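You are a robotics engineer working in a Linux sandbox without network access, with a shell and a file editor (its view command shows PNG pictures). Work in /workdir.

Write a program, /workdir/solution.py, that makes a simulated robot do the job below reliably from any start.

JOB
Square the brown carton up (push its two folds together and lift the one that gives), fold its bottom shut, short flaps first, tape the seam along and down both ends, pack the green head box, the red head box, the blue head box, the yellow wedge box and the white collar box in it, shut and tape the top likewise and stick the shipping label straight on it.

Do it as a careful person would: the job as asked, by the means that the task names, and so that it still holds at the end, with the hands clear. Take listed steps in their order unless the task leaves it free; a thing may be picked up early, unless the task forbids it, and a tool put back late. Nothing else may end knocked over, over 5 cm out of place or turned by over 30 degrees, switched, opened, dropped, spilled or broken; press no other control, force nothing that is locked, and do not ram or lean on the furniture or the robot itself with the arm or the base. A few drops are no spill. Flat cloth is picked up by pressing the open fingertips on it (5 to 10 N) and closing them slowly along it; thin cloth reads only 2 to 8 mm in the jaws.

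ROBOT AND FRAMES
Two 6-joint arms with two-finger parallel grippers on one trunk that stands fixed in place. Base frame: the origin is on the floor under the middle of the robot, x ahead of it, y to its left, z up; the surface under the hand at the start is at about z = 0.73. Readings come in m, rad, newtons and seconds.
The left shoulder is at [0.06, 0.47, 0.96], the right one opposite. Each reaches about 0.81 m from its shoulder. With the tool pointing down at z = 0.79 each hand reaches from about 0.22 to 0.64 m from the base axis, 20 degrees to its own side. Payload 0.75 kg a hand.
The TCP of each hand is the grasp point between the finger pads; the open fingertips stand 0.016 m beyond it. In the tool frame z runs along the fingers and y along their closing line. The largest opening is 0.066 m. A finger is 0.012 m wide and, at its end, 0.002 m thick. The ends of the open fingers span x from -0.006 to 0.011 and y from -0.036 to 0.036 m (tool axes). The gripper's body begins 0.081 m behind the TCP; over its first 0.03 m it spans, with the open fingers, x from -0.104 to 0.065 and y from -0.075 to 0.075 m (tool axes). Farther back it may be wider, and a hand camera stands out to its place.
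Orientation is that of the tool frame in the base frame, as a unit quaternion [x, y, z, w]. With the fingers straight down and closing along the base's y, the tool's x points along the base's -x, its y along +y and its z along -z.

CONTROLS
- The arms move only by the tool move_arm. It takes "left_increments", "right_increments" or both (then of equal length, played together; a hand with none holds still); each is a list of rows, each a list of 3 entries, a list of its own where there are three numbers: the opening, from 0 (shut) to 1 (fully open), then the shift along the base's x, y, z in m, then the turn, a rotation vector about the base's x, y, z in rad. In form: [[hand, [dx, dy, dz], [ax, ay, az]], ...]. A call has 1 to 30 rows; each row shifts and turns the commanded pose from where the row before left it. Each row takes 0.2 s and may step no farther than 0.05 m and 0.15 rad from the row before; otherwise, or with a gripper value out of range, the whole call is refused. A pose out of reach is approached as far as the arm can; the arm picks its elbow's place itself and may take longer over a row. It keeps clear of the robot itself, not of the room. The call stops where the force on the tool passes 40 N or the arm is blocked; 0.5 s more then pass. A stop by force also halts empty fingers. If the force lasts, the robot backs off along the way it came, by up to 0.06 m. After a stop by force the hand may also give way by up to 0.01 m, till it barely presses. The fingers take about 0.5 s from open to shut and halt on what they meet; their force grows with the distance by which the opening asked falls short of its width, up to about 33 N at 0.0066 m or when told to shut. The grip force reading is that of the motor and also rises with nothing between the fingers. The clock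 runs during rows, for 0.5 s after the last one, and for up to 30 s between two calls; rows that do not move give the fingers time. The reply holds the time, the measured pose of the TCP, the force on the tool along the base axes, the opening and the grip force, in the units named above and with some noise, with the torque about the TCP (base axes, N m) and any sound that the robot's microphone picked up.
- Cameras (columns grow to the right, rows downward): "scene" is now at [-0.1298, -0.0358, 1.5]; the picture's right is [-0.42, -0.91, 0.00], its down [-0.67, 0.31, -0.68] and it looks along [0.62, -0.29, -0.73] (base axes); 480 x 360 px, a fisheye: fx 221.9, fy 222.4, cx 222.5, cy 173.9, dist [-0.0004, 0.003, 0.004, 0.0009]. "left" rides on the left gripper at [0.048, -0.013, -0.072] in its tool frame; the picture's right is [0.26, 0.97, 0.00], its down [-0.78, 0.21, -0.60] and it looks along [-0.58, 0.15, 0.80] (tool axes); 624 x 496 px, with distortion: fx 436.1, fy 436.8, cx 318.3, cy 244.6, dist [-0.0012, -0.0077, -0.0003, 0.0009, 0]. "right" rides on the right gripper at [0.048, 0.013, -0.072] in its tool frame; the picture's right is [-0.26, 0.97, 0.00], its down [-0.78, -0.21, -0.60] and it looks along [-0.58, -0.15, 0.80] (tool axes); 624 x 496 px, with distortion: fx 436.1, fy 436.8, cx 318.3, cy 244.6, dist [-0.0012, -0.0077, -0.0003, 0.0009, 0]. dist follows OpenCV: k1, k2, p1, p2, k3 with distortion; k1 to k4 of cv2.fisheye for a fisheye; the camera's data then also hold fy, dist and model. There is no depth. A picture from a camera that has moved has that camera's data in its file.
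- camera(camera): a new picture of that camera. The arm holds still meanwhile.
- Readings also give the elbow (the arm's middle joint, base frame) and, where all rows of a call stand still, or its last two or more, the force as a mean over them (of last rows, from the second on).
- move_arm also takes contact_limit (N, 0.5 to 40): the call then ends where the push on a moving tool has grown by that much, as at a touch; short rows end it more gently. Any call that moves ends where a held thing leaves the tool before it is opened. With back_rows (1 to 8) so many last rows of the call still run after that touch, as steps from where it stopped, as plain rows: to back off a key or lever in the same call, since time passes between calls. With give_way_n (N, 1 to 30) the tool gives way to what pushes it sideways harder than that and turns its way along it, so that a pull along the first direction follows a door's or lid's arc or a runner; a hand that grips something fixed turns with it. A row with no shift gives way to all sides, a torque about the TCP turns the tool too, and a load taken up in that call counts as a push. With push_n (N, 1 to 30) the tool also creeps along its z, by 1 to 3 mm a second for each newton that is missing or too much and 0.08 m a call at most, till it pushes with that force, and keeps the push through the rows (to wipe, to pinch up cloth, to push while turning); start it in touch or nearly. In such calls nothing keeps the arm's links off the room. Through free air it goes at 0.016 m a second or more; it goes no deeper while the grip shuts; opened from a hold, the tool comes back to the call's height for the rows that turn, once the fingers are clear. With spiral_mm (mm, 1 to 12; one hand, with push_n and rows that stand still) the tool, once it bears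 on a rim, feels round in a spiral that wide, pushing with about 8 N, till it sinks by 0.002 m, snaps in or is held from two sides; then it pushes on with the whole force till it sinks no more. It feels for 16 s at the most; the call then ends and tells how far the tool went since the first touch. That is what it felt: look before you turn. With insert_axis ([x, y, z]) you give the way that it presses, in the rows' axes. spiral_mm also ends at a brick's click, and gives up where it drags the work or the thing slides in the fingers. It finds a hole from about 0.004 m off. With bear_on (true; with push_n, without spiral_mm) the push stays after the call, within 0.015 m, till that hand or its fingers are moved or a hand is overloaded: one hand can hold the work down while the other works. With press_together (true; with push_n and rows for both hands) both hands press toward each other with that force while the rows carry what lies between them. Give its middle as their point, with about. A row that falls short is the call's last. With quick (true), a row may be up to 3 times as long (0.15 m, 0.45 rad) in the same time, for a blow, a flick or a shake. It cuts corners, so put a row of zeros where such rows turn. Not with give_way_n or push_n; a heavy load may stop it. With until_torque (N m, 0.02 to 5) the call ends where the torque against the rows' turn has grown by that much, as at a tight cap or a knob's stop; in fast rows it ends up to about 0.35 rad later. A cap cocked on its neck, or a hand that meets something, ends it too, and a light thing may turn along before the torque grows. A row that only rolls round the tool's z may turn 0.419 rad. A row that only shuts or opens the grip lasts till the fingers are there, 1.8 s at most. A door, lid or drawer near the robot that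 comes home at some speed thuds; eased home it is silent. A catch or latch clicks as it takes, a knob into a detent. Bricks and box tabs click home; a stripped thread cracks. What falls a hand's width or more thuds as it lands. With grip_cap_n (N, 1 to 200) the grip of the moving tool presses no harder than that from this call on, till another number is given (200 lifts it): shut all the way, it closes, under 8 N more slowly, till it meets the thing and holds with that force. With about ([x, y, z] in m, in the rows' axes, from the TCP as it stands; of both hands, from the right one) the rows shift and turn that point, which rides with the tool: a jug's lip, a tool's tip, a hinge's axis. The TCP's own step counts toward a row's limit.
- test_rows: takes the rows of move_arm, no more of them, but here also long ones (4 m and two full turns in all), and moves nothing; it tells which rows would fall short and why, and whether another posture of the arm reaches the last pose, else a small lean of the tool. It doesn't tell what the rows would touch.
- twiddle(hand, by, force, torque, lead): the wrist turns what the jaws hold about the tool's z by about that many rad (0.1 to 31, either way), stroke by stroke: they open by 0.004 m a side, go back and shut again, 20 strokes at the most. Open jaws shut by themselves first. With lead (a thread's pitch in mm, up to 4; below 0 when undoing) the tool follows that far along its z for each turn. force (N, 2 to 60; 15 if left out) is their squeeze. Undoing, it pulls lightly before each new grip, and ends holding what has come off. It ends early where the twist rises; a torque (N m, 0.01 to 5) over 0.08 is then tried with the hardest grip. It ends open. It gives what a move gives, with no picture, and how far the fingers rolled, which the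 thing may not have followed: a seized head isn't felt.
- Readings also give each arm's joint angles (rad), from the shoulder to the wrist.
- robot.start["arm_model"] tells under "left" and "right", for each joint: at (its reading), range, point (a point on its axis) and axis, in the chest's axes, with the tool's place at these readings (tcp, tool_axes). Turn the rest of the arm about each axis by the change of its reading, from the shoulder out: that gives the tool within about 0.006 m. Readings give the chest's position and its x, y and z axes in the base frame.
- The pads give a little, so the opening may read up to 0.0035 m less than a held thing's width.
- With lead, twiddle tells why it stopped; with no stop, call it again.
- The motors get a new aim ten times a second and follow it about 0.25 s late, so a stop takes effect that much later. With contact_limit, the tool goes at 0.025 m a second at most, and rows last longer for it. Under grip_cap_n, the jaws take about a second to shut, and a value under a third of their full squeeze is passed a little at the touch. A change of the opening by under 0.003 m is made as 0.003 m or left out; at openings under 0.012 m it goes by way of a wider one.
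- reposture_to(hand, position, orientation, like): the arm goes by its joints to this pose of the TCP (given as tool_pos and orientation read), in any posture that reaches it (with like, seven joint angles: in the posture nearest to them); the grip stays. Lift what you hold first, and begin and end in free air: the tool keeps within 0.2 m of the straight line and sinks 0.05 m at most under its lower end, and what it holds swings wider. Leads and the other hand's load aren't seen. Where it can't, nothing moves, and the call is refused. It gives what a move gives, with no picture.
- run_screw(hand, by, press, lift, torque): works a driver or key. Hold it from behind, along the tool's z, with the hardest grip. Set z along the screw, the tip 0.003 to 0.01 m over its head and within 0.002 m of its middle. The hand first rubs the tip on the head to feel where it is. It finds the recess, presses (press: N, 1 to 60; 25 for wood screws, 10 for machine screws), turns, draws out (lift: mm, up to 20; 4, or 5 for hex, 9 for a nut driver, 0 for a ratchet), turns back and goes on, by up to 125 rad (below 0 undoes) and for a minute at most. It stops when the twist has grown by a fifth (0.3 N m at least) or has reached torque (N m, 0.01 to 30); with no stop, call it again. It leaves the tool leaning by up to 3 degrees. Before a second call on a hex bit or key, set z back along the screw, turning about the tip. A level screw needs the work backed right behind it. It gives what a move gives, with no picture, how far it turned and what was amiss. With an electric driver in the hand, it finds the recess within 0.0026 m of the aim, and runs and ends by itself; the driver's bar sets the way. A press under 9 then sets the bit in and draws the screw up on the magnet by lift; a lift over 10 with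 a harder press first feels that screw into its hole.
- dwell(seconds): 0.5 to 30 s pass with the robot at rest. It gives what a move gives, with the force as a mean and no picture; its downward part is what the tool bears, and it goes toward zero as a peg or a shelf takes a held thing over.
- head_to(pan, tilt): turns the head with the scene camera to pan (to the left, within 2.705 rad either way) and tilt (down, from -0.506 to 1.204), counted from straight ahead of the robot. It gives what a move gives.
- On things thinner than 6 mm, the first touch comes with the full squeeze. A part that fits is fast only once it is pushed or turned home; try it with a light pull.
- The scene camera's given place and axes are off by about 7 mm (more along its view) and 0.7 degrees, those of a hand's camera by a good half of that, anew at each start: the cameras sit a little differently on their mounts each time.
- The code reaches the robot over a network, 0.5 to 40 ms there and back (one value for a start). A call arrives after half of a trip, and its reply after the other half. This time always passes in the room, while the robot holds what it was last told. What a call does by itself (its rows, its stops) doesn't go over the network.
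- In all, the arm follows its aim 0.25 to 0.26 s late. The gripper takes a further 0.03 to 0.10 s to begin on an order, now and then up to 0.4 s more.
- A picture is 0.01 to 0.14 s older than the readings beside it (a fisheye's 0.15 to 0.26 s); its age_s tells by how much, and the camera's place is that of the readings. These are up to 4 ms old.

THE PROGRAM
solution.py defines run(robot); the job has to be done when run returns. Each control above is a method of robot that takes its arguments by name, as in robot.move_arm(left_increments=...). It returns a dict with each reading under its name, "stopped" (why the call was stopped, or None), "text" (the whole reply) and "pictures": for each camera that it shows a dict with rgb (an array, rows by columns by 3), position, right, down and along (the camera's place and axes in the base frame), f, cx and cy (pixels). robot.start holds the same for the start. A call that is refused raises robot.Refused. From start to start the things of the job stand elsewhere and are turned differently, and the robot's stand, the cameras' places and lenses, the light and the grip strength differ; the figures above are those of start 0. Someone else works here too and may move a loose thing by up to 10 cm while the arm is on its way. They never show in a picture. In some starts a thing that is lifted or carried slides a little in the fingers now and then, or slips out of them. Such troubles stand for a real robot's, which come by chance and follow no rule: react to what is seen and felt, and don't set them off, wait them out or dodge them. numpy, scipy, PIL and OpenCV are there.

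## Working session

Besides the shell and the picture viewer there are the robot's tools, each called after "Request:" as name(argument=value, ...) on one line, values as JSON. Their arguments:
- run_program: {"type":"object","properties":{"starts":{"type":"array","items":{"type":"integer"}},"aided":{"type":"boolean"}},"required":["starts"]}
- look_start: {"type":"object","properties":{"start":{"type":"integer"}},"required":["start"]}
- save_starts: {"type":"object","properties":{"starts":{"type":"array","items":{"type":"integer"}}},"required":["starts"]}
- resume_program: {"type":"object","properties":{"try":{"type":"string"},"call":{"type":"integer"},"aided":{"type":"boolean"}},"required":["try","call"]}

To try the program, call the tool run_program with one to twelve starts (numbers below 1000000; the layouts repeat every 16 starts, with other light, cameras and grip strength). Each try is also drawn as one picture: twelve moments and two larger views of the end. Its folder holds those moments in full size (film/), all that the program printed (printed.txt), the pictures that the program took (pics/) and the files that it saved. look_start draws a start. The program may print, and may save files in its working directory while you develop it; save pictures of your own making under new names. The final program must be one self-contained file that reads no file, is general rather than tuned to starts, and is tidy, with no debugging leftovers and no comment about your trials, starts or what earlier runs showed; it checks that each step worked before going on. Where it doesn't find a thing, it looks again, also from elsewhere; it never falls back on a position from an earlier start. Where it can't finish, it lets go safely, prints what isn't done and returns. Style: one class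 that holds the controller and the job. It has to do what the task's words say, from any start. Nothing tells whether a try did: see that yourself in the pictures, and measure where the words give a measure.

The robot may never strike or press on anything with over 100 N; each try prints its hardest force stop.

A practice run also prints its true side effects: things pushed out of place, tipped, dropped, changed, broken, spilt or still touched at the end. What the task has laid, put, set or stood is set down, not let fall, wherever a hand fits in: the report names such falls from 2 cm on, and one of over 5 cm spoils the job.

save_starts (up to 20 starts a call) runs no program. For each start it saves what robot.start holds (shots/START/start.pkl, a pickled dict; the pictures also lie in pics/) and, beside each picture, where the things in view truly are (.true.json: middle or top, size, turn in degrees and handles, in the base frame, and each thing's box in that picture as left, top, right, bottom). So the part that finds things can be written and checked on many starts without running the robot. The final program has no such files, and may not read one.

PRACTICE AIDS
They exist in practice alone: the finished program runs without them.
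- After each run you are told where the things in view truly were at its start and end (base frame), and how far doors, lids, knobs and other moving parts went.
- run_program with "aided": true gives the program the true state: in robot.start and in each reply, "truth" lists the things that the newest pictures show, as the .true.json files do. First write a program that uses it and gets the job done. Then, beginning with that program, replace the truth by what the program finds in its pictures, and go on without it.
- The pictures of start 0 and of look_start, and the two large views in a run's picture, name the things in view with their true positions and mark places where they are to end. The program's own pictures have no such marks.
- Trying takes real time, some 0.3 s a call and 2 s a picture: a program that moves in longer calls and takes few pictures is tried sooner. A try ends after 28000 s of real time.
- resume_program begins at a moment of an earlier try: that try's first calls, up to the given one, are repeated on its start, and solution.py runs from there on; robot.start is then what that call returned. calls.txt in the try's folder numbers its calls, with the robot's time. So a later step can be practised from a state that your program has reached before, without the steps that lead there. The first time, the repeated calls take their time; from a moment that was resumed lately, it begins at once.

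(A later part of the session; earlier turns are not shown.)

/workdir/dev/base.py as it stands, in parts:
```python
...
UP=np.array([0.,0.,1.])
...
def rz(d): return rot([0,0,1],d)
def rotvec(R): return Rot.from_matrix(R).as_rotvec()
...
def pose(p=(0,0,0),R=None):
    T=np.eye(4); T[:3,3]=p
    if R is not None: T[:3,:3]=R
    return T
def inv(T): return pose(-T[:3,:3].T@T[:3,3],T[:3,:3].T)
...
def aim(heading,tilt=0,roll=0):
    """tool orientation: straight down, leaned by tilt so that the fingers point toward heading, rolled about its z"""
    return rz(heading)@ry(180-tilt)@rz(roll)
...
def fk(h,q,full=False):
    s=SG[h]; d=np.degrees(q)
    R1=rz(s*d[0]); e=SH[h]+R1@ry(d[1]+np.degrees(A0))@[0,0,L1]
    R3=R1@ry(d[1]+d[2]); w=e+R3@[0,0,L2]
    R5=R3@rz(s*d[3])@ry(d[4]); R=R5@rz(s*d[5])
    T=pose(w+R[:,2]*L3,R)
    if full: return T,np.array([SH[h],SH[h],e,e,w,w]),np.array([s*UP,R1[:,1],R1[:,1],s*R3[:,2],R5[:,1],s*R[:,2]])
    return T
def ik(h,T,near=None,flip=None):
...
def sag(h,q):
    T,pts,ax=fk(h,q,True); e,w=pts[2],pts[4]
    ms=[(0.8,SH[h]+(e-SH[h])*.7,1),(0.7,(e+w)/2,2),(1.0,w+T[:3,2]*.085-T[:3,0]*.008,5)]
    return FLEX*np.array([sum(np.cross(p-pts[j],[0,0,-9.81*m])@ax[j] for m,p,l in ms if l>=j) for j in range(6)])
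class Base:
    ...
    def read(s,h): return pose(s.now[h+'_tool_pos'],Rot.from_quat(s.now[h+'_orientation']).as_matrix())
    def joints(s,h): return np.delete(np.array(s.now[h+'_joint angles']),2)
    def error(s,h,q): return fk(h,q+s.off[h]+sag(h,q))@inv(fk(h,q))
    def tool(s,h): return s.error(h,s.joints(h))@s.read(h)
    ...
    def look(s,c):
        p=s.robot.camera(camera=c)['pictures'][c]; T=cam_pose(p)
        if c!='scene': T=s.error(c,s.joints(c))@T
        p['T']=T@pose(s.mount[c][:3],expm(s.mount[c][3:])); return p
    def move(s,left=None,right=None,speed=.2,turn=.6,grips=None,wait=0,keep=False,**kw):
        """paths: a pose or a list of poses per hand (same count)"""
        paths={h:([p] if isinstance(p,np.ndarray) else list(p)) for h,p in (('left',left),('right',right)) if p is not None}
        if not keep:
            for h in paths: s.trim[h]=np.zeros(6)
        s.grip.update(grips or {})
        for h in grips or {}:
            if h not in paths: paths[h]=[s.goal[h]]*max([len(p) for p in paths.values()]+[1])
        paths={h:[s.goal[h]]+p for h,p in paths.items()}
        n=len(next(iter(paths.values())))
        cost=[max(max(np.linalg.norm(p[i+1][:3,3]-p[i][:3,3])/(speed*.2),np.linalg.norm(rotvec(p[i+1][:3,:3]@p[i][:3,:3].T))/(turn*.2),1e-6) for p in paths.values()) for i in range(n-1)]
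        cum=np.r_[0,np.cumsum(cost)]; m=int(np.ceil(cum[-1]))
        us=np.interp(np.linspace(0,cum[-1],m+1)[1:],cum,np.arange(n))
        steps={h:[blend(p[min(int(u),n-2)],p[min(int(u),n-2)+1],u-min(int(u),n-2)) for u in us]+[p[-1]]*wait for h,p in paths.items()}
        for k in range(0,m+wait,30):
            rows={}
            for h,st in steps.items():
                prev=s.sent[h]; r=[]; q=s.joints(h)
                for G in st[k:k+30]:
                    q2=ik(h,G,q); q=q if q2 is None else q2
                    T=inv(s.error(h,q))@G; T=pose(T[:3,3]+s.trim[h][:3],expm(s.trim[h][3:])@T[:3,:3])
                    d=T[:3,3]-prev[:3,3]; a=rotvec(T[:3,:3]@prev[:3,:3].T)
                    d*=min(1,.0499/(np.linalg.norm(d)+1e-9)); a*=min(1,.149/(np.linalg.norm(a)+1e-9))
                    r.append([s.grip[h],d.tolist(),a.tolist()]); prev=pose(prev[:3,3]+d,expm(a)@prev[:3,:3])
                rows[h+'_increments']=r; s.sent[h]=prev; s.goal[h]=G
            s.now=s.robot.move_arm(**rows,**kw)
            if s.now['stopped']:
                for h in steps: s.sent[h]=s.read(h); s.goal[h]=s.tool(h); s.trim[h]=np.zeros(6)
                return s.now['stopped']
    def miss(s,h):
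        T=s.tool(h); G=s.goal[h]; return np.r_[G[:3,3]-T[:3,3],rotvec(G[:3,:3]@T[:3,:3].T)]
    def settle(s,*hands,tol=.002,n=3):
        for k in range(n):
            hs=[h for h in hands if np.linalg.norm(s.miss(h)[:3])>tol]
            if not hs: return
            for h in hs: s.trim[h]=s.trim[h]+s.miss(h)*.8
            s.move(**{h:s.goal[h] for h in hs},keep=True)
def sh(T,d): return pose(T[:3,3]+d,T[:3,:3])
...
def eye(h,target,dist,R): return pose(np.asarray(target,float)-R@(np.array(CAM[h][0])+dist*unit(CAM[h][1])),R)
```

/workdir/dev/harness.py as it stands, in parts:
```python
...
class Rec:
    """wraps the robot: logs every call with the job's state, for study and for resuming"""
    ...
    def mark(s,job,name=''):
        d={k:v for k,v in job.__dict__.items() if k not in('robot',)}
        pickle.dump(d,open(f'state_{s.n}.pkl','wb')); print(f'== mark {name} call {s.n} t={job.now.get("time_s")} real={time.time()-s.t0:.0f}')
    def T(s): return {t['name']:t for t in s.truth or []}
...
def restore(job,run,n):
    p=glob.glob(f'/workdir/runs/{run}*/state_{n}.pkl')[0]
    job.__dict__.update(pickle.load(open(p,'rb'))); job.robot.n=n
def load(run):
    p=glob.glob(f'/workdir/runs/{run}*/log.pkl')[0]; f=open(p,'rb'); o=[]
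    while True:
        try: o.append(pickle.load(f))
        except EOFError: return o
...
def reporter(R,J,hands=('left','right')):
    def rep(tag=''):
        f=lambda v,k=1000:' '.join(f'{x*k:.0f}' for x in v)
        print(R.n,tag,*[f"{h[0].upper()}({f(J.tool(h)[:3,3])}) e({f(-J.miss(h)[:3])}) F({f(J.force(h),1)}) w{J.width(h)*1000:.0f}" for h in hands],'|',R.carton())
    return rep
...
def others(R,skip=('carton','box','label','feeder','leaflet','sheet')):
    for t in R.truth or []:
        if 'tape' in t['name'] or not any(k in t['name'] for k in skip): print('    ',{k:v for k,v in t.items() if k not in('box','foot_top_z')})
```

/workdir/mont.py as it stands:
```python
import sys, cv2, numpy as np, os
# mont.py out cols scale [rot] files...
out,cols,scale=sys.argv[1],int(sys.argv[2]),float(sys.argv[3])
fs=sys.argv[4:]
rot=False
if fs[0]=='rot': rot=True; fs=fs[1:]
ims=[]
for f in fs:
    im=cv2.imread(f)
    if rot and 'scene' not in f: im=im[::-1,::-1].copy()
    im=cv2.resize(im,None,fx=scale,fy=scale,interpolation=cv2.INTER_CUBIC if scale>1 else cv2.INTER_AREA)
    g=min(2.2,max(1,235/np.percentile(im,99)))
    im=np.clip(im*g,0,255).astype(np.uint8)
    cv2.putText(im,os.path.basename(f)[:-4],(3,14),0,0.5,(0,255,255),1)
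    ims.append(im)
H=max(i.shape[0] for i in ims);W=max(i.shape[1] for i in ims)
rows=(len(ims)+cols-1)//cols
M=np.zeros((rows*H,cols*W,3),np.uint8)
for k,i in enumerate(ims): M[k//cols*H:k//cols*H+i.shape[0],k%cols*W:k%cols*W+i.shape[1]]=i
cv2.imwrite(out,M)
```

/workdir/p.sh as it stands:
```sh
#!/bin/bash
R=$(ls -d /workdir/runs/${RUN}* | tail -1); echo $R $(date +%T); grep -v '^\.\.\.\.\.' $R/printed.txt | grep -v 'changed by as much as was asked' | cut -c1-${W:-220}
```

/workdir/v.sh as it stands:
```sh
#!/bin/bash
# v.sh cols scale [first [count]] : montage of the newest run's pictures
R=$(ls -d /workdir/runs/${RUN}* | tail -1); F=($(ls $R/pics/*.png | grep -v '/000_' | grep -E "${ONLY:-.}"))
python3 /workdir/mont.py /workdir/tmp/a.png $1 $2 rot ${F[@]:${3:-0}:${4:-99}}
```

Request:
run_program(starts=[0], aided=true)

```text
start 0: the program ran to its end; ended at 23 s after 13 calls; force stops 0; side effects: order gun is still touched; picture: runs/012_start0/film.png
truly, at the start (base frame, m): brown carton middle [0.355, -0.14, 0.732], turned -90.0 degrees; green head box middle [0.464, 0.138, 0.745], turned -101.0 degrees; brown carton inside top [0.313, -0.14, 0.808], turned -90.0 degrees; red head box middle [0.269, 0.167, 0.746], turned -108.0 degrees; blue head box middle [0.437, 0.229, 0.747], turned -171.0 degrees; yellow wedge box middle [0.625, 0.069, 0.745], turned 177.0 degrees; white collar box middle [0.55, 0.196, 0.744], turned 10.0 degrees; shipping label middle [0.585, -0.045, 0.805], turned -90.0 degrees; brown carton left wall middle [0.355, -0.105, 0.738], turned to 2.0 degrees (shut 90.0, open 0.0); brown carton left bottom flap middle [0.273, -0.105, 0.738], turned to 0.0 degrees (shut 90.0, open 0.0); brown carton front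 bottom flap middle [0.269, -0.14, 0.732], turned to 0.0 degrees (shut 90.0, open 0.0); brown carton left top flap middle [0.437, -0.105, 0.738], turned to 0.0 degrees (shut 90.0, open 0.0); brown carton back bottom flap middle [0.269, -0.29, 0.741], turned to 0.0 degrees (shut 90.0, open 0.0); brown carton back wall middle [0.355, -0.29, 0.741], turned to 178.0 degrees (shut 90.0, open 0.0); brown carton front top flap middle [0.441, -0.14, 0.732], turned to 0.0 degrees (shut 90.0, open 0.0); brown carton back top flap middle [0.441, -0.29, 0.741], turned to 0.0 degrees (shut 90.0, open 0.0)
truly, at the end (base frame, m): brown carton middle [0.355, -0.14, 0.732], turned -90.0 degrees; brown carton inside top [0.313, -0.14, 0.808], turned -90.0 degrees; red head box middle [0.269, 0.167, 0.746], turned -108.0 degrees; yellow wedge box middle [0.625, 0.069, 0.745], turned 177.0 degrees; white collar box middle [0.55, 0.196, 0.744], turned 10.0 degrees; shipping label middle [0.585, -0.045, 0.805], turned -90.0 degrees; red tape gun middle [0.384, -0.374, 0.917], turned 113.0 degrees; brown carton left bottom flap middle [0.273, -0.105, 0.738], turned to 0.0 degrees (shut 90.0, open 0.0); brown carton front bottom flap middle [0.269, -0.14, 0.732], turned to 0.0 degrees (shut 90.0, open 0.0); brown carton left wall middle [0.355, -0.105, 0.738], turned to 2.0 degrees (shut 90.0, open 0.0); brown carton left top flap middle [0.437, -0.105, 0.738], turned to 0.0 degrees (shut 90.0, open 0.0); brown carton back top flap middle [0.441, -0.29, 0.741], turned to 0.0 degrees (shut 90.0, open 0.0); brown carton back wall middle [0.355, -0.29, 0.741], turned to 178.0 degrees (shut 90.0, open 0.0); brown carton front top flap middle [0.441, -0.14, 0.732], turned to 0.0 degrees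 (shut 90.0, open 0.0); brown carton back bottom flap middle [0.269, -0.29, 0.741], turned to 0.0 degrees (shut 90.0, open 0.0); carton leaflet middle [0.764, -0.385, 0.863], turned -90.0 degrees
truly, parts that move: brown carton left wall turns from 90 (shut) to 0 (open) degrees: 2 at the start, 2 to 2 on the way, 2 at the end; brown carton left bottom flap turns from 90 (shut) to 0 (open) degrees: 0 at the start, 0 to 0 on the way, 0 at the end; brown carton front bottom flap turns from 90 (shut) to 0 (open) degrees: 0 at the start, 0 to 0 on the way, 0 at the end; brown carton left top flap turns from 90 (shut) to 0 (open) degrees: 0 at the start, 0 to 0 on the way, 0 at the end; brown carton back bottom flap turns from 90 (shut) to 0 (open) degrees: 0 at the start, 0 to 0 on the way, 0 at the end; brown carton back wall turns from 90 (shut) to 0 (open) degrees: 178 at the start, 178 to 178 on the way, 178 at the end; brown carton front top flap turns from 90 (shut) to 0 (open) degrees: 0 at the start, 0 to 0 on the way, 0 at the end; brown carton back top flap turns from 90 (shut) to 0 (open) degrees: 0 at the start, 0 to 0 on the way, 0 at the end
1 -0) F(1 -0 1) w46 | fw(355 -140 732) y-90 t0 lw:2
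    tq [-0.02, 0.03, 0.01] q [-20.  23. 127.   2.  30. 155.] grip 0.0
6 shut R(364 -576 753) e(-0 0 -0) F(-0 0 2) w22 | fw(355 -140 732) y-90 t0 lw:2
    tq [-0.19, -0.24, -0.03] q [-20.  23. 127.   2.  30. 155.] grip 32.2
== mark  call 6 t=11.8 real=19
7 lifted R(352 -574 807) e(-12 2 -6) F(-0 -2 -7) w22 | fw(355 -140 732) y-90 t0 lw:2
    tq [-0.12, 0.24, -0.03] q [-19.  14. 126.  -0.  43. 156.] grip 33.4
     {'name': 'red tape gun', 'centre': [0.398, -0.548, 0.809], 'size': [0.307, 0.125, 0.058], 'yaw': 10.0, 'tilt': 5, 'handles': [[0.309, -0.581, 0.817]]}
[-19.2355  -3.0839 114.62    -0.      68.4638 150.7645] [ 25.5027  -7.0044 159.0822  -5.0869 -62.1712   2.3796]
   [10] right hand SHORT: row 21 (row 21: the arm can't take that pose from this posture; short by 0.01 m and 0.105 rad)
11 hang R(406 -394 959) e(26 -94 -41) F(4 -0 -6) w22 | fw(355 -140 732) y-90 t0 lw:2
    tq [-0.13, -0.05, 0.04] q [ 18. -13. 156.  20. -35.  38.] grip 32.5
     {'name': 'red tape gun', 'centre': [0.384, -0.374, 0.917], 'size': [0.307, 0.125, 0.058], 'yaw': 113.0, 'tilt': 72, 'handles': [[0.413, -0.424, 0.991]]}
== mark  call 13 t=23.2 real=47
.....................................................................................................................................................................................................................................................................................................................................................................................................................................................................................................................................................................................................................................................................................................................................................................................................................................................................................................................................................................................................................................................................................................................................................................................................................................................................................................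...............................................
```

```bash
cd /workdir; W=300 ./p.sh; ./v.sh 2 .8
```

```text
/workdir/runs/012_start0 09:57:08
3 at handle R(364 -575 754) e(0 1 1) F(1 0 1) w46 | fw(355 -140 732) y-90 t0 lw:2
5 empty R(364 -575 753) e(-0 1 -0) F(1 -0 1) w46 | fw(355 -140 732) y-90 t0 lw:2
    tq [-0.02, 0.03, 0.01] q [-20.  23. 127.   2.  30. 155.] grip 0.0
6 shut R(364 -576 753) e(-0 0 -0) F(-0 0 2) w22 | fw(355 -140 732) y-90 t0 lw:2
    tq [-0.19, -0.24, -0.03] q [-20.  23. 127.   2.  30. 155.] grip 32.2
== mark  call 6 t=11.8 real=19
7 lifted R(352 -574 807) e(-12 2 -6) F(-0 -2 -7) w22 | fw(355 -140 732) y-90 t0 lw:2
    tq [-0.12, 0.24, -0.03] q [-19.  14. 126.  -0.  43. 156.] grip 33.4
     {'name': 'red tape gun', 'centre': [0.398, -0.548, 0.809], 'size': [0.307, 0.125, 0.058], 'yaw': 10.0, 'tilt': 5, 'handles': [[0.309, -0.581, 0.817]]}
[-19.2355  -3.0839 114.62    -0.      68.4638 150.7645] [ 25.5027  -7.0044 159.0822  -5.0869 -62.1712   2.3796]
   [10] right hand SHORT: row 21 (row 21: the arm can't take that pose from this posture; short by 0.01 m and 0.105 rad)
11 hang R(406 -394 959) e(26 -94 -41) F(4 -0 -6) w22 | fw(355 -140 732) y-90 t0 lw:2
    tq [-0.13, -0.05, 0.04] q [ 18. -13. 156.  20. -35.  38.] grip 32.5
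     {'name': 'red tape gun', 'centre': [0.384, -0.374, 0.917], 'size': [0.307, 0.125, 0.058], 'yaw': 113.0, 'tilt': 72, 'handles': [[0.413, -0.424, 0.991]]}
== mark  call 13 t=23.2 real=47
```

View /workdir/tmp/a.png

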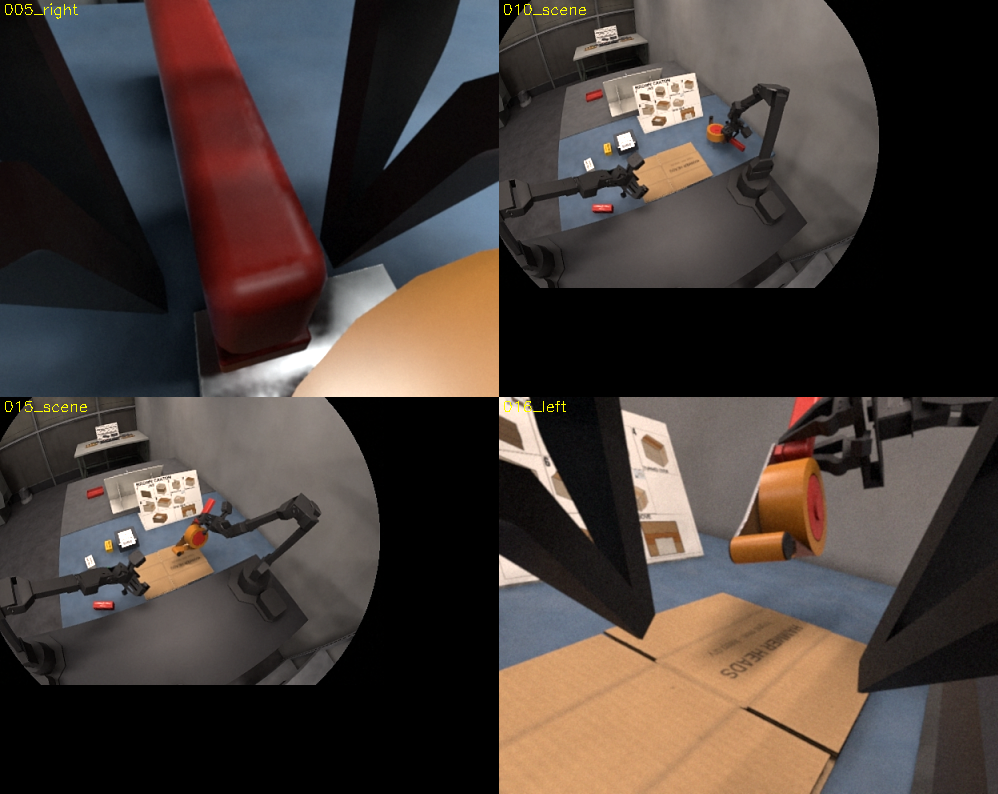

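```bash
cd /workdir; python3 - <<'E'
import sys; sys.path.insert(0,'dev')
from harness import *
for n,name,kw,r in load('012'):
    if n in (10,11): print(n,name,{k:len(v) for k,v in kw.items()},r['stopped'],[k for k in r]); print(r['text'][:900])
E
cat runs/012_start0/calls.txt | cut -c1-150
```

```text
10 move_arm {'right_increments': 30} None ['stopped', 'text', 'time_s', 'left_tool_pos', 'left_orientation', 'left_wrist_force', 'left_torque', 'left_width', 'left_grip_force', 'left_joint angles', 'left_elbow', 'right_tool_pos', 'right_orientation', 'right_wrist_force', 'right_torque', 'right_width', 'right_grip_force', 'right_joint angles', 'right_elbow', 'right hand out of reach, approached as far as the arm can', "right joints allow a turn about the tool's z of", 'chest position', 'chest axes', 'head pan, tilt', 'truth', 'pictures']
time_s: 20.3
left_tool_pos: [0.2492, -0.0479, 0.8763]
left_orientation: [0.547, 0.781, -0.18, 0.24]
left_wrist_force: [0.5, 1.4, 0.2]
left_torque: [0.02, -0.03, 0.01]
left_width: 0.066
left_grip_force: 0.1
left_joint angles: [1.211, 0.456, 0.0, 1.691, 0.063, 0.387, -0.061]
left_elbow: [0.1249, 0.296, 1.2029]
right_tool_pos: [0.4559, -0.4462, 0.9203]
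right_orientation: [0.529, 0.751, 0.246, 0.309]
right_wrist_force: [5.2, -0.3, -5.5]
right_torque: [-0.27, -0.11, 0.0]
right_width: 0.0217
right_grip_force: 32.4
right_joint angles: [0.059, -0.086, 0.0, 2.414, -0.382, 0.002, 1.667]
right_elbow: [0.0938, -0.4679, 1.2642]
right hand out of reach, approached as far as the arm can: row 21 (row 21: the arm can't take that pose from this posture; short by 0.01 m and 0.105 rad)
right joints allow a turn about the tool's z of: [4.712, -6.283]
chest position: [-0.0001, 0.0001, 0.9598]
chest axes: [[1.
11 move_arm {'right_increments': 9} None ['stopped', 'text', 'time_s', 'left_tool_pos', 'left_orientation', 'left_wrist_force', 'left_mean force', 'left_torque', 'left_width', 'left_grip_force', 'left_joint angles', 'left_elbow', 'right_tool_pos', 'right_orientation', 'right_wrist_force', 'right_mean force', 'right_torque', 'right_width', 'right_grip_force', 'right_joint angles', 'right_elbow', "right joints allow a turn about the tool's z of", 'chest position', 'chest axes', 'head pan, tilt', 'truth', 'pictures']
time_s: 23.2
left_tool_pos: [0.249, -0.0479, 0.876]
left_orientation: [0.547, 0.781, -0.18, 0.24]
left_wrist_force: [-0.5, 1.6, 1.4]
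left_mean force: [0.3, 0.85, 0.65]
left_torque: [0.02, -0.02, 0.0]
left_width: 0.066
left_grip_force: 0.1
left_joint angles: [1.213, 0.456, 0.0, 1.691, 0.063, 0.387, -0.061]
left_elbow: [0.1249, 0.296, 1.2029]
right_tool_pos: [0.4083, -0.3995, 0.9589]
right_orientation: [0.312, 0.753, 0.273, 0.511]
right_wrist_force: [3.7, -0.2, -6.1]
right_mean force: [3.39, 0.24, -5.57]
right_torque: [-0.13, -0.05, 0.04]
right_width: 0.0217
right_grip_force: 32.5
right_joint angles: [0.314, -0.23, 0.0, 2.731, 0.356, -0.618, 0.661]
right_elbow: [0.05, -0.4729, 1.2659]
right joints allow a turn about the tool's z of: [2.269, -3.665]
chest position: [-0.0001, 0.0001, 0.9598]
chest axes: [[1.0, 0.0, -0.0001], [0.0, 1.0, 0.0], [0.0001, 0.0, 1.0]]
head pan, tilt: [-0.435, 0.824
1 6.5 s move_arm
2 7.2 s move_arm
3 8.9 s move_arm
4 8.9 s camera
5 10.1 s dwell
6 11.8 s move_arm
7 13.7 s move_arm
8 13.7 s camera
9 15.5 s move_arm
10 20.3 s move_arm
11 23.2 s move_arm
12 23.2 s camera
13 23.2 s camera
```

```bash
cd /workdir; python3 - <<'E'
s=open('dev/base.py').read()
s=s.replace("""            if s.now['stopped']:
                for h in steps: s.sent[h]=s.read(h); s.goal[h]=s.tool(h); s.trim[h]=np.zeros(6)
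                return s.now['stopped']
""","""            why=s.now['stopped'] or next((k for k in s.now if 'out of reach' in k),None)
            if why:
                for h in steps: s.sent[h]=s.read(h); s.goal[h]=s.tool(h); s.trim[h]=np.zeros(6)
                return why
    def swing(s,h,G,flip=None,q=None):
        q=ik(h,G,flip=flip) if q is None else q; T=inv(s.error(h,q))@G
        s.now=s.robot.reposture_to(hand=h,position=T[:3,3].tolist(),orientation=Rot.from_matrix(T[:3,:3]).as_quat().tolist(),like=np.insert(q,2,0).tolist())
        s.sent[h]=T; s.goal[h]=G; s.trim[h]=np.zeros(6)
""")
open('dev/base.py','w').write(s)
E
cat > dev/x.py <<'E'
from base import *
from harness import *
def run(robot):
    R=Rec(robot); J=Base(R); restore(J,'012',6); rep=reporter(R,J,('right',))
    def tq(): print('    tq',J.now['right_torque'],'q',np.degrees(J.joints('right')).round(0),'grip',J.now['right_grip_force'], 'rot miss',np.degrees(J.miss('right')[3:]).round(1))
    J.move(right=sh(J.goal['right'],UP*.2),speed=.1,wait=1); rep('lifted'); tq()
    TG=pose([-.045,0,0],np.diag([1,-1,-1.]))  # gun frame in tool frame
    TG[2,3]=-.006
    ROL=np.array([.231,-.0326,0])
    def gun(p,head,phi): # roller at p, travel toward head, surface below at gun angle phi
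        t=rz(head)[:,0]; n=-UP; f=np.radians(phi)
        u=n*np.cos(f)+t*np.sin(f); v=n*np.sin(f)-t*np.cos(f); Rg=np.column_stack([u,v,np.cross(u,v)])
        return pose(np.asarray(p)-Rg@ROL,Rg)@inv(TG)
    P=np.array([.39,-.30,.742+.012]); t=rz(120)[:,0]
    J.swing('right',gun(P+UP*.06,120,0),flip=-1); rep('swung'); tq(); J.settle('right'); rep('settled'); tq()
    J.move(left=eye('left',P+t*.04,.27,aim(-100,35)))
    J.look('left'); others(R); R.mark(J)
    J.move(right=gun(P+UP*.015,120,0),speed=.08,keep=True); J.settle('right'); rep('near'); tq()
    J.move(right=gun(P-UP*.012,120,0),speed=.02,keep=True,contact_limit=4); rep('touch'); tq(); J.look('left'); others(R)
    T0=J.tool('right')
    for k in range(1,7):
        J.move(right=sh(T0,t*.02*k-UP*.012),speed=.04); rep('drag'); tq(); others(R)
        if k%3==0: J.look('left')
    J.look('scene'); R.mark(J)
E
```

```text
(no output)
```

Request:
resume_program(try="runs/012_start0", call=6, aided=true)

```text
start 0: the program crashed; ended at 15 s after 2 calls; force stops 0; side effects: order gun is still touched; picture: runs/013_start0/film.png
truly, at the start (base frame, m): brown carton middle [0.355, -0.14, 0.732], turned -90.0 degrees; green head box middle [0.464, 0.138, 0.745], turned -101.0 degrees; brown carton inside top [0.313, -0.14, 0.808], turned -90.0 degrees; red head box middle [0.269, 0.167, 0.746], turned -108.0 degrees; blue head box middle [0.437, 0.229, 0.747], turned -171.0 degrees; yellow wedge box middle [0.625, 0.069, 0.745], turned 177.0 degrees; white collar box middle [0.55, 0.196, 0.744], turned 10.0 degrees; shipping label middle [0.585, -0.045, 0.805], turned -90.0 degrees; brown carton left wall middle [0.355, -0.105, 0.738], turned to 2.0 degrees (shut 90.0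, open 0.0); brown carton left bottom flap middle [0.273, -0.105, 0.738], turned to 0.0 degrees (shut 90.0, open 0.0); brown carton front bottom flap middle [0.269, -0.14, 0.732], turned to 0.0 degrees (shut 90.0, open 0.0); brown carton left top flap middle [0.437, -0.105, 0.738], turned to 0.0 degrees (shut 90.0, open 0.0); brown carton back bottom flap middle [0.269, -0.29, 0.741], turned to 0.0 degrees (shut 90.0, open 0.0); brown carton back wall middle [0.355, -0.29, 0.741], turned to 178.0 degrees (shut 90.0, open 0.0); brown carton front top flap middle [0.441, -0.14, 0.732], turned to 0.0 degrees (shut 90.0, open 0.0); brown carton back top flap middle [0.441, -0.29, 0.741], turned to 0.0 degrees (shut 90.0, open 0.0)
truly, at the end (base frame, m): brown carton middle [0.355, -0.14, 0.732], turned -90.0 degrees; green head box middle [0.464, 0.138, 0.745], turned -101.0 degrees; brown carton inside top [0.313, -0.14, 0.808], turned -90.0 degrees; red head box middle [0.269, 0.167, 0.746], turned -108.0 degrees; blue head box middle [0.437, 0.229, 0.747], turned -171.0 degrees; yellow wedge box middle [0.625, 0.069, 0.745], turned 177.0 degrees; white collar box middle [0.55, 0.196, 0.744], turned 10.0 degrees; shipping label middle [0.585, -0.045, 0.805], turned -90.0 degrees; red tape gun middle [0.405, -0.548, 0.942], turned 10.0 degrees; brown carton left bottom flap middle [0.273, -0.105, 0.738], turned to 0.0 degrees (shut 90.0, open 0.0); brown carton front bottom flap middle [0.269, -0.14, 0.732], turned to 0.0 degrees (shut 90.0, open 0.0); brown carton left wall middle [0.355, -0.105, 0.738], turned to 2.0 degrees (shut 90.0, open 0.0); brown carton left top flap middle [0.437, -0.105, 0.738], turned to 0.0 degrees (shut 90.0, open 0.0); brown carton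 front top flap middle [0.441, -0.14, 0.732], turned to 0.0 degrees (shut 90.0, open 0.0); brown carton back bottom flap middle [0.269, -0.29, 0.741], turned to 0.0 degrees (shut 90.0, open 0.0); brown carton back wall middle [0.355, -0.29, 0.741], turned to 178.0 degrees (shut 90.0, open 0.0)
truly, parts that move: brown carton left wall turns from 90 (shut) to 0 (open) degrees: 2 at the start, 2 to 2 on the way, 2 at the end; brown carton left bottom flap turns from 90 (shut) to 0 (open) degrees: 0 at the start, 0 to 0 on the way, 0 at the end; brown carton front bottom flap turns from 90 (shut) to 0 (open) degrees: 0 at the start, 0 to 0 on the way, 0 at the end; brown carton left top flap turns from 90 (shut) to 0 (open) degrees: 0 at the start, 0 to 0 on the way, 0 at the end; brown carton back bottom flap turns from 90 (shut) to 0 (open) degrees: 0 at the start, 0 to 0 on the way, 0 at the end; brown carton back wall turns from 90 (shut) to 0 (open) degrees: 178 at the start, 178 to 178 on the way, 178 at the end; brown carton front top flap turns from 90 (shut) to 0 (open) degrees: 0 at the start, 0 to 0 on the way, 0 at the end; brown carton back top flap turns from 90 (shut) to 0 (open) degrees: 0 at the start, 0 to 0 on the way, 0 at the end
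..............................................................................................................................................................................................................................................................................................................................................................................................................................................................................................................................................................................................................................................................................................................................................................................................................................................................................................................................................................................................................................................................................................................................................................................................................................................................................................................................................
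Traceback (most recent call last):
  File "solution.py", line 5, in run
    try: x.run(robot)
         ~~~~~^^^^^^^
  File "/workdir/dev/x.py", line 15, in run
    J.swing('right',gun(P+UP*.06,120,0),flip=-1); rep('swung'); tq(); J.settle('right'); rep('settled'); tq()
    ~~~~~~~^^^^^^^^^^^^^^^^^^^^^^^^^^^^^^^^^^^^^
  File "/workdir/dev/base.py", line 128, in swing
    s.now=s.robot.reposture_to(hand=h,position=T[:3,3].tolist(),orientation=Rot.from_matrix(T[:3,:3]).as_quat().tolist(),like=np.insert(q,2,0).tolist())
          ~~~~~~~~~~~~~~~~~~~~^^^^^^^^^^^^^^^^^^^^^^^^^^^^^^^^^^^^^^^^^^^^^^^^^^^^^^^^^^^^^^^^^^^^^^^^^^^^^^^^^^^^^^^^^^^^^^^^^^^^^^^^^^^^^^^^^^^^^^^^^^
  File "/workdir/dev/harness.py", line 10, in call
    r=fn(**kw); s.n+=1
Refused: it found no way there; nothing moved
```

```bash
cd /workdir; W=300 ./p.sh; ./v.sh 2 .8 1
```

```text
/workdir/runs/013_start0 09:59:30
7 lifted R(357 -575 945) e(-7 1 -8) F(0 -1 -7) w22 | fw(355 -140 732) y-90 t0 lw:2
    tq [-0.13, 0.24, -0.06] q [-19.  -2. 114.  -0.  70. 156.] grip 32.9 rot miss [ 0.7 -3.5  0.4]
Traceback (most recent call last):
  File "solution.py", line 5, in run
    try: x.run(robot)
         ~~~~~^^^^^^^
  File "/workdir/dev/x.py", line 15, in run
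    J.swing('right',gun(P+UP*.06,120,0),flip=-1); rep('swung'); tq(); J.settle('right'); rep('settled'); tq()
    ~~~~~~~^^^^^^^^^^^^^^^^^^^^^^^^^^^^^^^^^^^^^
  File "/workdir/dev/base.py", line 128, in swing
    s.now=s.robot.reposture_to(hand=h,position=T[:3,3].tolist(),orientation=Rot.from_matrix(T[:3,:3]).as_quat().tolist(),like=np.insert(q,2,0).tolist())
          ~~~~~~~~~~~~~~~~~~~~^^^^^^^^^^^^^^^^^^^^^^^^^^^^^^^^^^^^^^^^^^^^^^^^^^^^^^^^^^^^^^^^^^^^^^^^^^^^^^^^^^^^^^^^^^^^^^^^^^^^^^^^^^^^^^^^^^^^^^^^^^
  File "/workdir/dev/harness.py", line 10, in call
    r=fn(**kw); s.n+=1
Refused: it found no way there; nothing movedls: cannot access '/workdir/runs/013_start0/pics/*.png': No such file or directory
Traceback (most recent call last):
  File "/workdir/mont.py", line 16, in <module>
    H=max(i.shape[0] for i in ims);W=max(i.shape[1] for i in ims)
ValueError: max() iterable argument is empty
```

View /workdir/tmp/a.png

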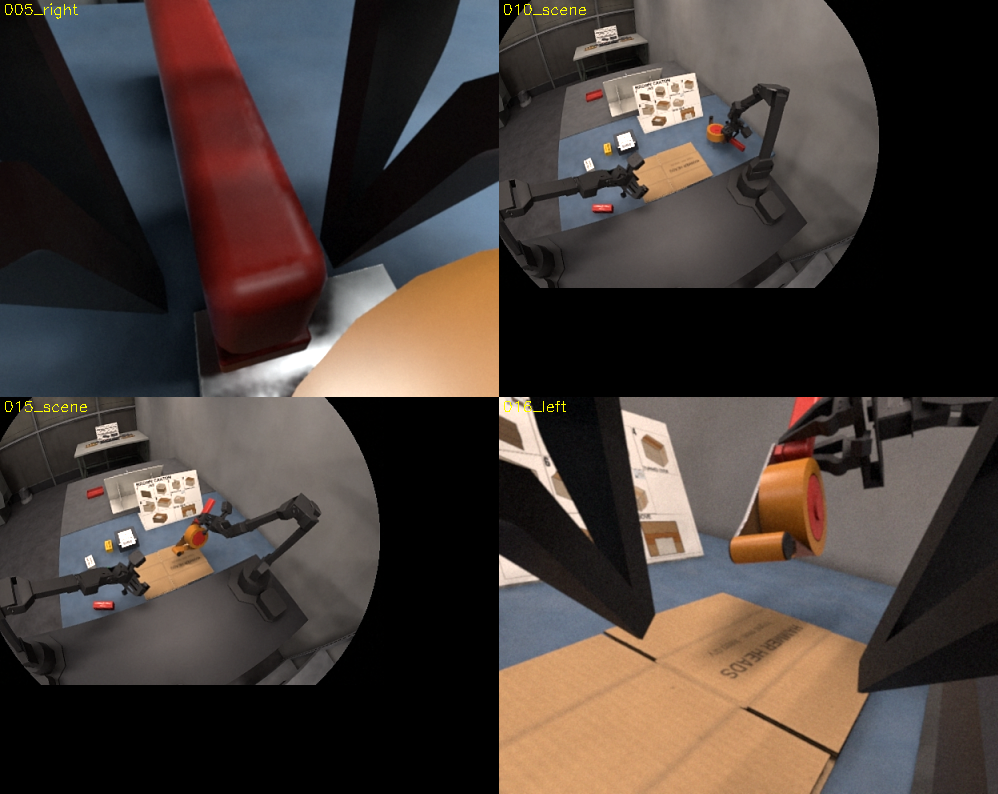

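```bash
cd /workdir; sed -i 's#^R=#rm -f /workdir/tmp/a.png; R=#' v.sh; python3 - <<'E'
s=open('dev/base.py').read()
i=s.index("    def swing("); j=s.index("    def miss(")
s=s[:i]+"""    def swing(s,h,G,flip=None,rate=.6,speed=.22):
        \"\"\"joint-space move; a straight wrist is crossed by the wrist's pitch alone\"\"\"
        qa=ik(h,s.sent[h],s.joints(h)); q=ik(h,G,flip=flip); qb=q-s.off[h]-sag(h,q); way=[qa,qb]
        if qa[4]*qb[4]<0:
            m=qa+(qb-qa)*qa[4]/(qa[4]-qb[4]); d=np.eye(6)[4]*np.sign(qa[4])*.07; way=[qa,m+d,m+d,m-d,m-d,qb]
        qs=[]
        for a,b in zip(way,way[1:]):
            P=[fk(h,a+(b-a)*u) for u in np.linspace(0,1,21)]
            n=max(max(np.linalg.norm(B[:3,3]-A[:3,3])/(speed*.2),np.linalg.norm(rotvec(B[:3,:3]@A[:3,:3].T))/(rate*.2)) for A,B in zip(P,P[1:]))*20
            n=1 if a[4]*b[4]<0 else int(n)+1
            qs+=[a+(b-a)*(k+1)/n for k in range(n)]
        for k in range(0,len(qs),30):
            r=[]
            for q in qs[k:k+30]:
                T=fk(h,q); A=s.sent[h]; r.append([s.grip[h],(T[:3,3]-A[:3,3]).tolist(),rotvec(T[:3,:3]@A[:3,:3].T).tolist()]); s.sent[h]=T
            s.now=s.robot.move_arm(**{h+'_increments':r})
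            why=s.now['stopped'] or next((k for k in s.now if 'out of reach' in k),None)
            if why: s.sent[h]=s.read(h); s.goal[h]=s.tool(h); return why
        s.goal[h]=G; s.trim[h]=np.zeros(6)
"""+s[j:]
open('dev/base.py','w').write(s)
E
sed -i 's/P=np.array(\[.39,-.30,.742+.012\])/P=np.array([.42,-.27,.742+.012])/' dev/x.py
```

```text
(no output)
```

Request:
resume_program(try="runs/012_start0", call=6, aided=true)

```text
start 0: the program ran to its end; ended at 31 s after 16 calls; force stops 0; side effects: order gun is still touched; picture: runs/014_start0/film.png
truly, at the start (base frame, m): brown carton middle [0.355, -0.14, 0.732], turned -90.0 degrees; green head box middle [0.464, 0.138, 0.745], turned -101.0 degrees; brown carton inside top [0.313, -0.14, 0.808], turned -90.0 degrees; red head box middle [0.269, 0.167, 0.746], turned -108.0 degrees; blue head box middle [0.437, 0.229, 0.747], turned -171.0 degrees; yellow wedge box middle [0.625, 0.069, 0.745], turned 177.0 degrees; white collar box middle [0.55, 0.196, 0.744], turned 10.0 degrees; shipping label middle [0.585, -0.045, 0.805], turned -90.0 degrees; brown carton left wall middle [0.355, -0.105, 0.738], turned to 2.0 degrees (shut 90.0, open 0.0); brown carton left bottom flap middle [0.273, -0.105, 0.738], turned to 0.0 degrees (shut 90.0, open 0.0); brown carton front bottom flap middle [0.269, -0.14, 0.732], turned to 0.0 degrees (shut 90.0, open 0.0); brown carton left top flap middle [0.437, -0.105, 0.738], turned to 0.0 degrees (shut 90.0, open 0.0); brown carton back bottom flap middle [0.269, -0.29, 0.741], turned to 0.0 degrees (shut 90.0, open 0.0); brown carton back wall middle [0.355, -0.29, 0.741], turned to 178.0 degrees (shut 90.0, open 0.0); brown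 carton front top flap middle [0.441, -0.14, 0.732], turned to 0.0 degrees (shut 90.0, open 0.0); brown carton back top flap middle [0.441, -0.29, 0.741], turned to 0.0 degrees (shut 90.0, open 0.0)
truly, at the end (base frame, m): green head box middle [0.464, 0.138, 0.745], turned -101.0 degrees; brown carton inside top [0.313, -0.14, 0.808], turned -90.0 degrees; red head box middle [0.269, 0.167, 0.746], turned -108.0 degrees; blue head box middle [0.437, 0.229, 0.747], turned -171.0 degrees; white collar box middle [0.55, 0.196, 0.744], turned 10.0 degrees; shipping label middle [0.585, -0.045, 0.805], turned -90.0 degrees; red tape gun middle [0.4, -0.318, 0.881], turned 102.0 degrees; brown carton left top flap middle [0.437, -0.105, 0.738], turned to 0.0 degrees (shut 90.0, open 0.0); brown carton left wall middle [0.355, -0.105, 0.738], turned to 2.0 degrees (shut 90.0, open 0.0); brown carton front top flap middle [0.441, -0.14, 0.732], turned to 0.0 degrees (shut 90.0, open 0.0); brown carton left bottom flap middle [0.273, -0.105, 0.738], turned to 0.0 degrees (shut 90.0, open 0.0); brown carton front bottom flap middle [0.269, -0.14, 0.732], turned to 0.0 degrees (shut 90.0, open 0.0); brown carton back top flap middle [0.441, -0.29, 0.741], turned to 0.0 degrees (shut 90.0, open 0.0); brown carton back wall middle [0.355, -0.29, 0.741], turned to 178.0 degrees (shut 90.0, open 0.0); label feeder middle [0.611, -0.045, 0.767], turned -90.0 degrees; brown carton back bottom flap middle [0.269, -0.29, 0.741], turned to 0.0 degrees (shut 90.0, open 0.0)
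truly, parts that move: brown carton left wall turns from 90 (shut) to 0 (open) degrees: 2 at the start, 2 to 2 on the way, 2 at the end; brown carton left bottom flap turns from 90 (shut) to 0 (open) degrees: 0 at the start, 0 to 0 on the way, 0 at the end; brown carton front bottom flap turns from 90 (shut) to 0 (open) degrees: 0 at the start, 0 to 0 on the way, 0 at the end; brown carton left top flap turns from 90 (shut) to 0 (open) degrees: 0 at the start, 0 to 0 on the way, 0 at the end; brown carton back bottom flap turns from 90 (shut) to 0 (open) degrees: 0 at the start, 0 to 0 on the way, 0 at the end; brown carton back wall turns from 90 (shut) to 0 (open) degrees: 178 at the start, 178 to 178 on the way, 178 at the end; brown carton front top flap turns from 90 (shut) to 0 (open) degrees: 0 at the start, 0 to 0 on the way, 0 at the end; brown carton back top flap turns from 90 (shut) to 0 (open) degrees: 0 at the start, 0 to 0 on the way, 0 at the end
 tape gun', 'centre': [0.43, -0.369, 0.88], 'size': [0.307, 0.125, 0.058], 'yaw': 103.0, 'tilt': 52, 'handles': [[0.459, -0.445, 0.929]]}
18 drag R(445 -390 909) e(1 -2 -3) F(4 0 -5) w22 | in[0.313, -0.14, 0.808] yaw-90.0 lw:2
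    tq [-0.21, -0.14, 0.02] q [ 17.  -3. 139.  79. -12.   4.] grip 32.9 rot miss [ 0.1 -0.3  0. ]
     {'name': 'red tape gun', 'centre': [0.42, -0.352, 0.881], 'size': [0.307, 0.125, 0.058], 'yaw': 103.0, 'tilt': 52, 'handles': [[0.449, -0.428, 0.931]]}
19 drag R(435 -373 910) e(1 -2 -2) F(4 1 -5) w22 | in[0.313, -0.14, 0.808] yaw-90.0 lw:2
    tq [-0.2, -0.1, 0.05] q [ 22.  -3. 140.  84. -15.   2.] grip 32.7 rot miss [ 0.3 -0.2  0. ]
     {'name': 'red tape gun', 'centre': [0.411, -0.335, 0.882], 'size': [0.307, 0.125, 0.058], 'yaw': 103.0, 'tilt': 52, 'handles': [[0.439, -0.41, 0.931]]}
20 drag R(425 -357 909) e(1 -3 -3) F(2 0 -4) w22 | in[0.313, -0.14, 0.808] yaw-90.0 lw:2
    tq [-0.18, -0.15, 0.05] q [ 26.  -4. 140.  89. -19.   0.] grip 32.9 rot miss [ 0.2 -0.2  0.3]
     {'name': 'red tape gun', 'centre': [0.4, -0.318, 0.881], 'size': [0.307, 0.125, 0.058], 'yaw': 102.0, 'tilt': 52, 'handles': [[0.429, -0.394, 0.931]]}
== mark  call 22 t=30.5 real=50
....................................................................................................................................................................................................................................................................................................................................................................................................................................................................................................................................................................................................................................................................................................................................................................................................................................................................................................................................................................................................................................................................................................................................................................................................................................................................................................................................................
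```

```bash
cd /workdir; W=300 ./p.sh; ./v.sh 2 .8
```

```text
/workdir/runs/014_start0 10:01:42
7 lifted R(357 -575 945) e(-7 1 -8) F(0 -0 -7) w22 | fw(355 -140 732) y-90 t0 lw:2
    tq [-0.16, 0.25, -0.05] q [-19.  -2. 115.   0.  70. 156.] grip 32.9 rot miss [ 0.3 -3.3  0.3]
   [8] right hand SHORT: row 19 (row 19: the arm can't take that pose from this posture; short by 0.016 m and 0.087 rad)
8 swung R(485 -459 925) e(-0 -0 -0) F(2 1 -2) w22 | fw(355 -140 732) y-90 t0 lw:2
    tq [-0.27, -0.06, 0.0] q [  1.  -1. 132. -17.   1.  89.] grip 33.0 rot miss [0. 0. 0.]
8 settled R(485 -459 925) e(-0 -0 -0) F(2 1 -2) w22 | fw(355 -140 732) y-90 t0 lw:2
    tq [-0.27, -0.06, 0.0] q [  1.  -1. 132. -17.   1.  89.] grip 33.0 rot miss [0. 0. 0.]
     {'name': 'red tape gun', 'centre': [0.46, -0.42, 0.898], 'size': [0.307, 0.125, 0.058], 'yaw': 102.0, 'tilt': 52, 'handles': [[0.489, -0.497, 0.946]]}
== mark  call 10 t=21.2 real=23
   [11] right hand SHORT: row 1 (row 1: the arm can't take that pose from this posture; short by 0.011 m and 0.105 rad)
11 near R(485 -458 925) e(-0 -0 -0) F(0 1 -2) w22 | in[0.313, -0.14, 0.808] yaw-90.0 lw:2
    tq [-0.24, -0.06, -0.03] q [  1.  -1. 132. -17.   1.  89.] grip 32.8 rot miss [0. 0. 0.]
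   [12] right hand SHORT: row 1 (row 1: the arm can't take that pose from this posture; short by 0.003 m and 0.035 rad)
12 touch R(484 -458 924) e(-0 -0 -0) F(2 0 -3) w22 | in[0.313, -0.14, 0.808] yaw-90.0 lw:2
    tq [-0.25, -0.05, -0.05] q [  1.  -1. 133. -17.   0.  89.] grip 33.4 rot miss [0. 0. 0.]
     {'name': 'red tape gun', 'centre': [0.46, -0.419, 0.897], 'size': [0.307, 0.125, 0.058], 'yaw': 103.0, 'tilt': 52, 'handles': [[0.489, -0.495, 0.946]]}
14 drag R(473 -442 914) e(-1 -2 2) F(2 -1 -2) w22 | in[0.313, -0.14, 0.808] yaw-90.0 lw:2
    tq [-0.2, -0.1, -0.03] q [  4.  -1. 136.  35.  -3.  38.] grip 32.4 rot miss [ 0.1  0.2 -0.9]
     {'name': 'red tape gun', 'centre': [0.448, -0.404, 0.886], 'size': [0.307, 0.125, 0.058], 'yaw': 103.0, 'tilt': 52, 'handles': [[0.478, -0.48, 0.935]]}
15 drag R(465 -425 908) e(1 -2 -4) F(5 1 -5) w22 | in[0.313, -0.14, 0.808] yaw-90.0 lw:2
    tq [-0.16, -0.11, 0.0] q [  8.  -1. 137.  63.  -6.  14.] grip 32.9 rot miss [ 0.1 -0.6 -0.3]
     {'name': 'red tape gun', 'centre': [0.44, -0.386, 0.88], 'size': [0.307, 0.125, 0.058], 'yaw': 103.0, 'tilt': 52, 'handles': [[0.47, -0.462, 0.929]]}
16 drag R(455 -407 908) e(1 -2 -4) F(4 -1 -5) w22 | in[0.313, -0.14, 0.808] yaw-90.0 lw:2
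    tq [-0.21, -0.14, 0.02] q [ 13.  -2. 138.  73.  -9.   7.] grip 32.4 rot miss [ 0.  -0.4 -0.1]
     {'name': 'red tape gun', 'centre': [0.43, -0.369, 0.88], 'size': [0.307, 0.125, 0.058], 'yaw': 103.0, 'tilt': 52, 'handles': [[0.459, -0.445, 0.929]]}
18 drag R(445 -390 909) e(1 -2 -3) F(4 0 -5) w22 | in[0.313, -0.14, 0.808] yaw-90.0 lw:2
    tq [-0.21, -0.14, 0.02] q [ 17.  -3. 139.  79. -12.   4.] grip 32.9 rot miss [ 0.1 -0.3  0. ]
     {'name': 'red tape gun', 'centre': [0.42, -0.352, 0.881], 'size': [0.307, 0.125, 0.058], 'yaw': 103.0, 'tilt': 52, 'handles': [[0.449, -0.428, 0.931]]}
19 drag R(435 -373 910) e(1 -2 -2) F(4 1 -5) w22 | in[0.313, -0.14, 0.808] yaw-90.0 lw:2
    tq [-0.2, -0.1, 0.05] q [ 22.  -3. 140.  84. -15.   2.] grip 32.7 rot miss [ 0.3 -0.2  0. ]
     {'name': 'red tape gun', 'centre': [0.411, -0.335, 0.882], 'size': [0.307, 0.125, 0.058], 'yaw': 103.0, 'tilt': 52, 'handles': [[0.439, -0.41, 0.931]]}
20 drag R(425 -357 909) e(1 -3 -3) F(2 0 -4) w22 | in[0.313, -0.14, 0.808] yaw-90.0 lw:2
    tq [-0.18, -0.15, 0.05] q [ 26.  -4. 140.  89. -19.   0.] grip 32.9 rot miss [ 0.2 -0.2  0.3]
     {'name': 'red tape gun', 'centre': [0.4, -0.318, 0.881], 'size': [0.307, 0.125, 0.058], 'yaw': 102.0, 'tilt': 52, 'handles': [[0.429, -0.394, 0.931]]}
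== mark  call 22 t=30.5 real=50
```

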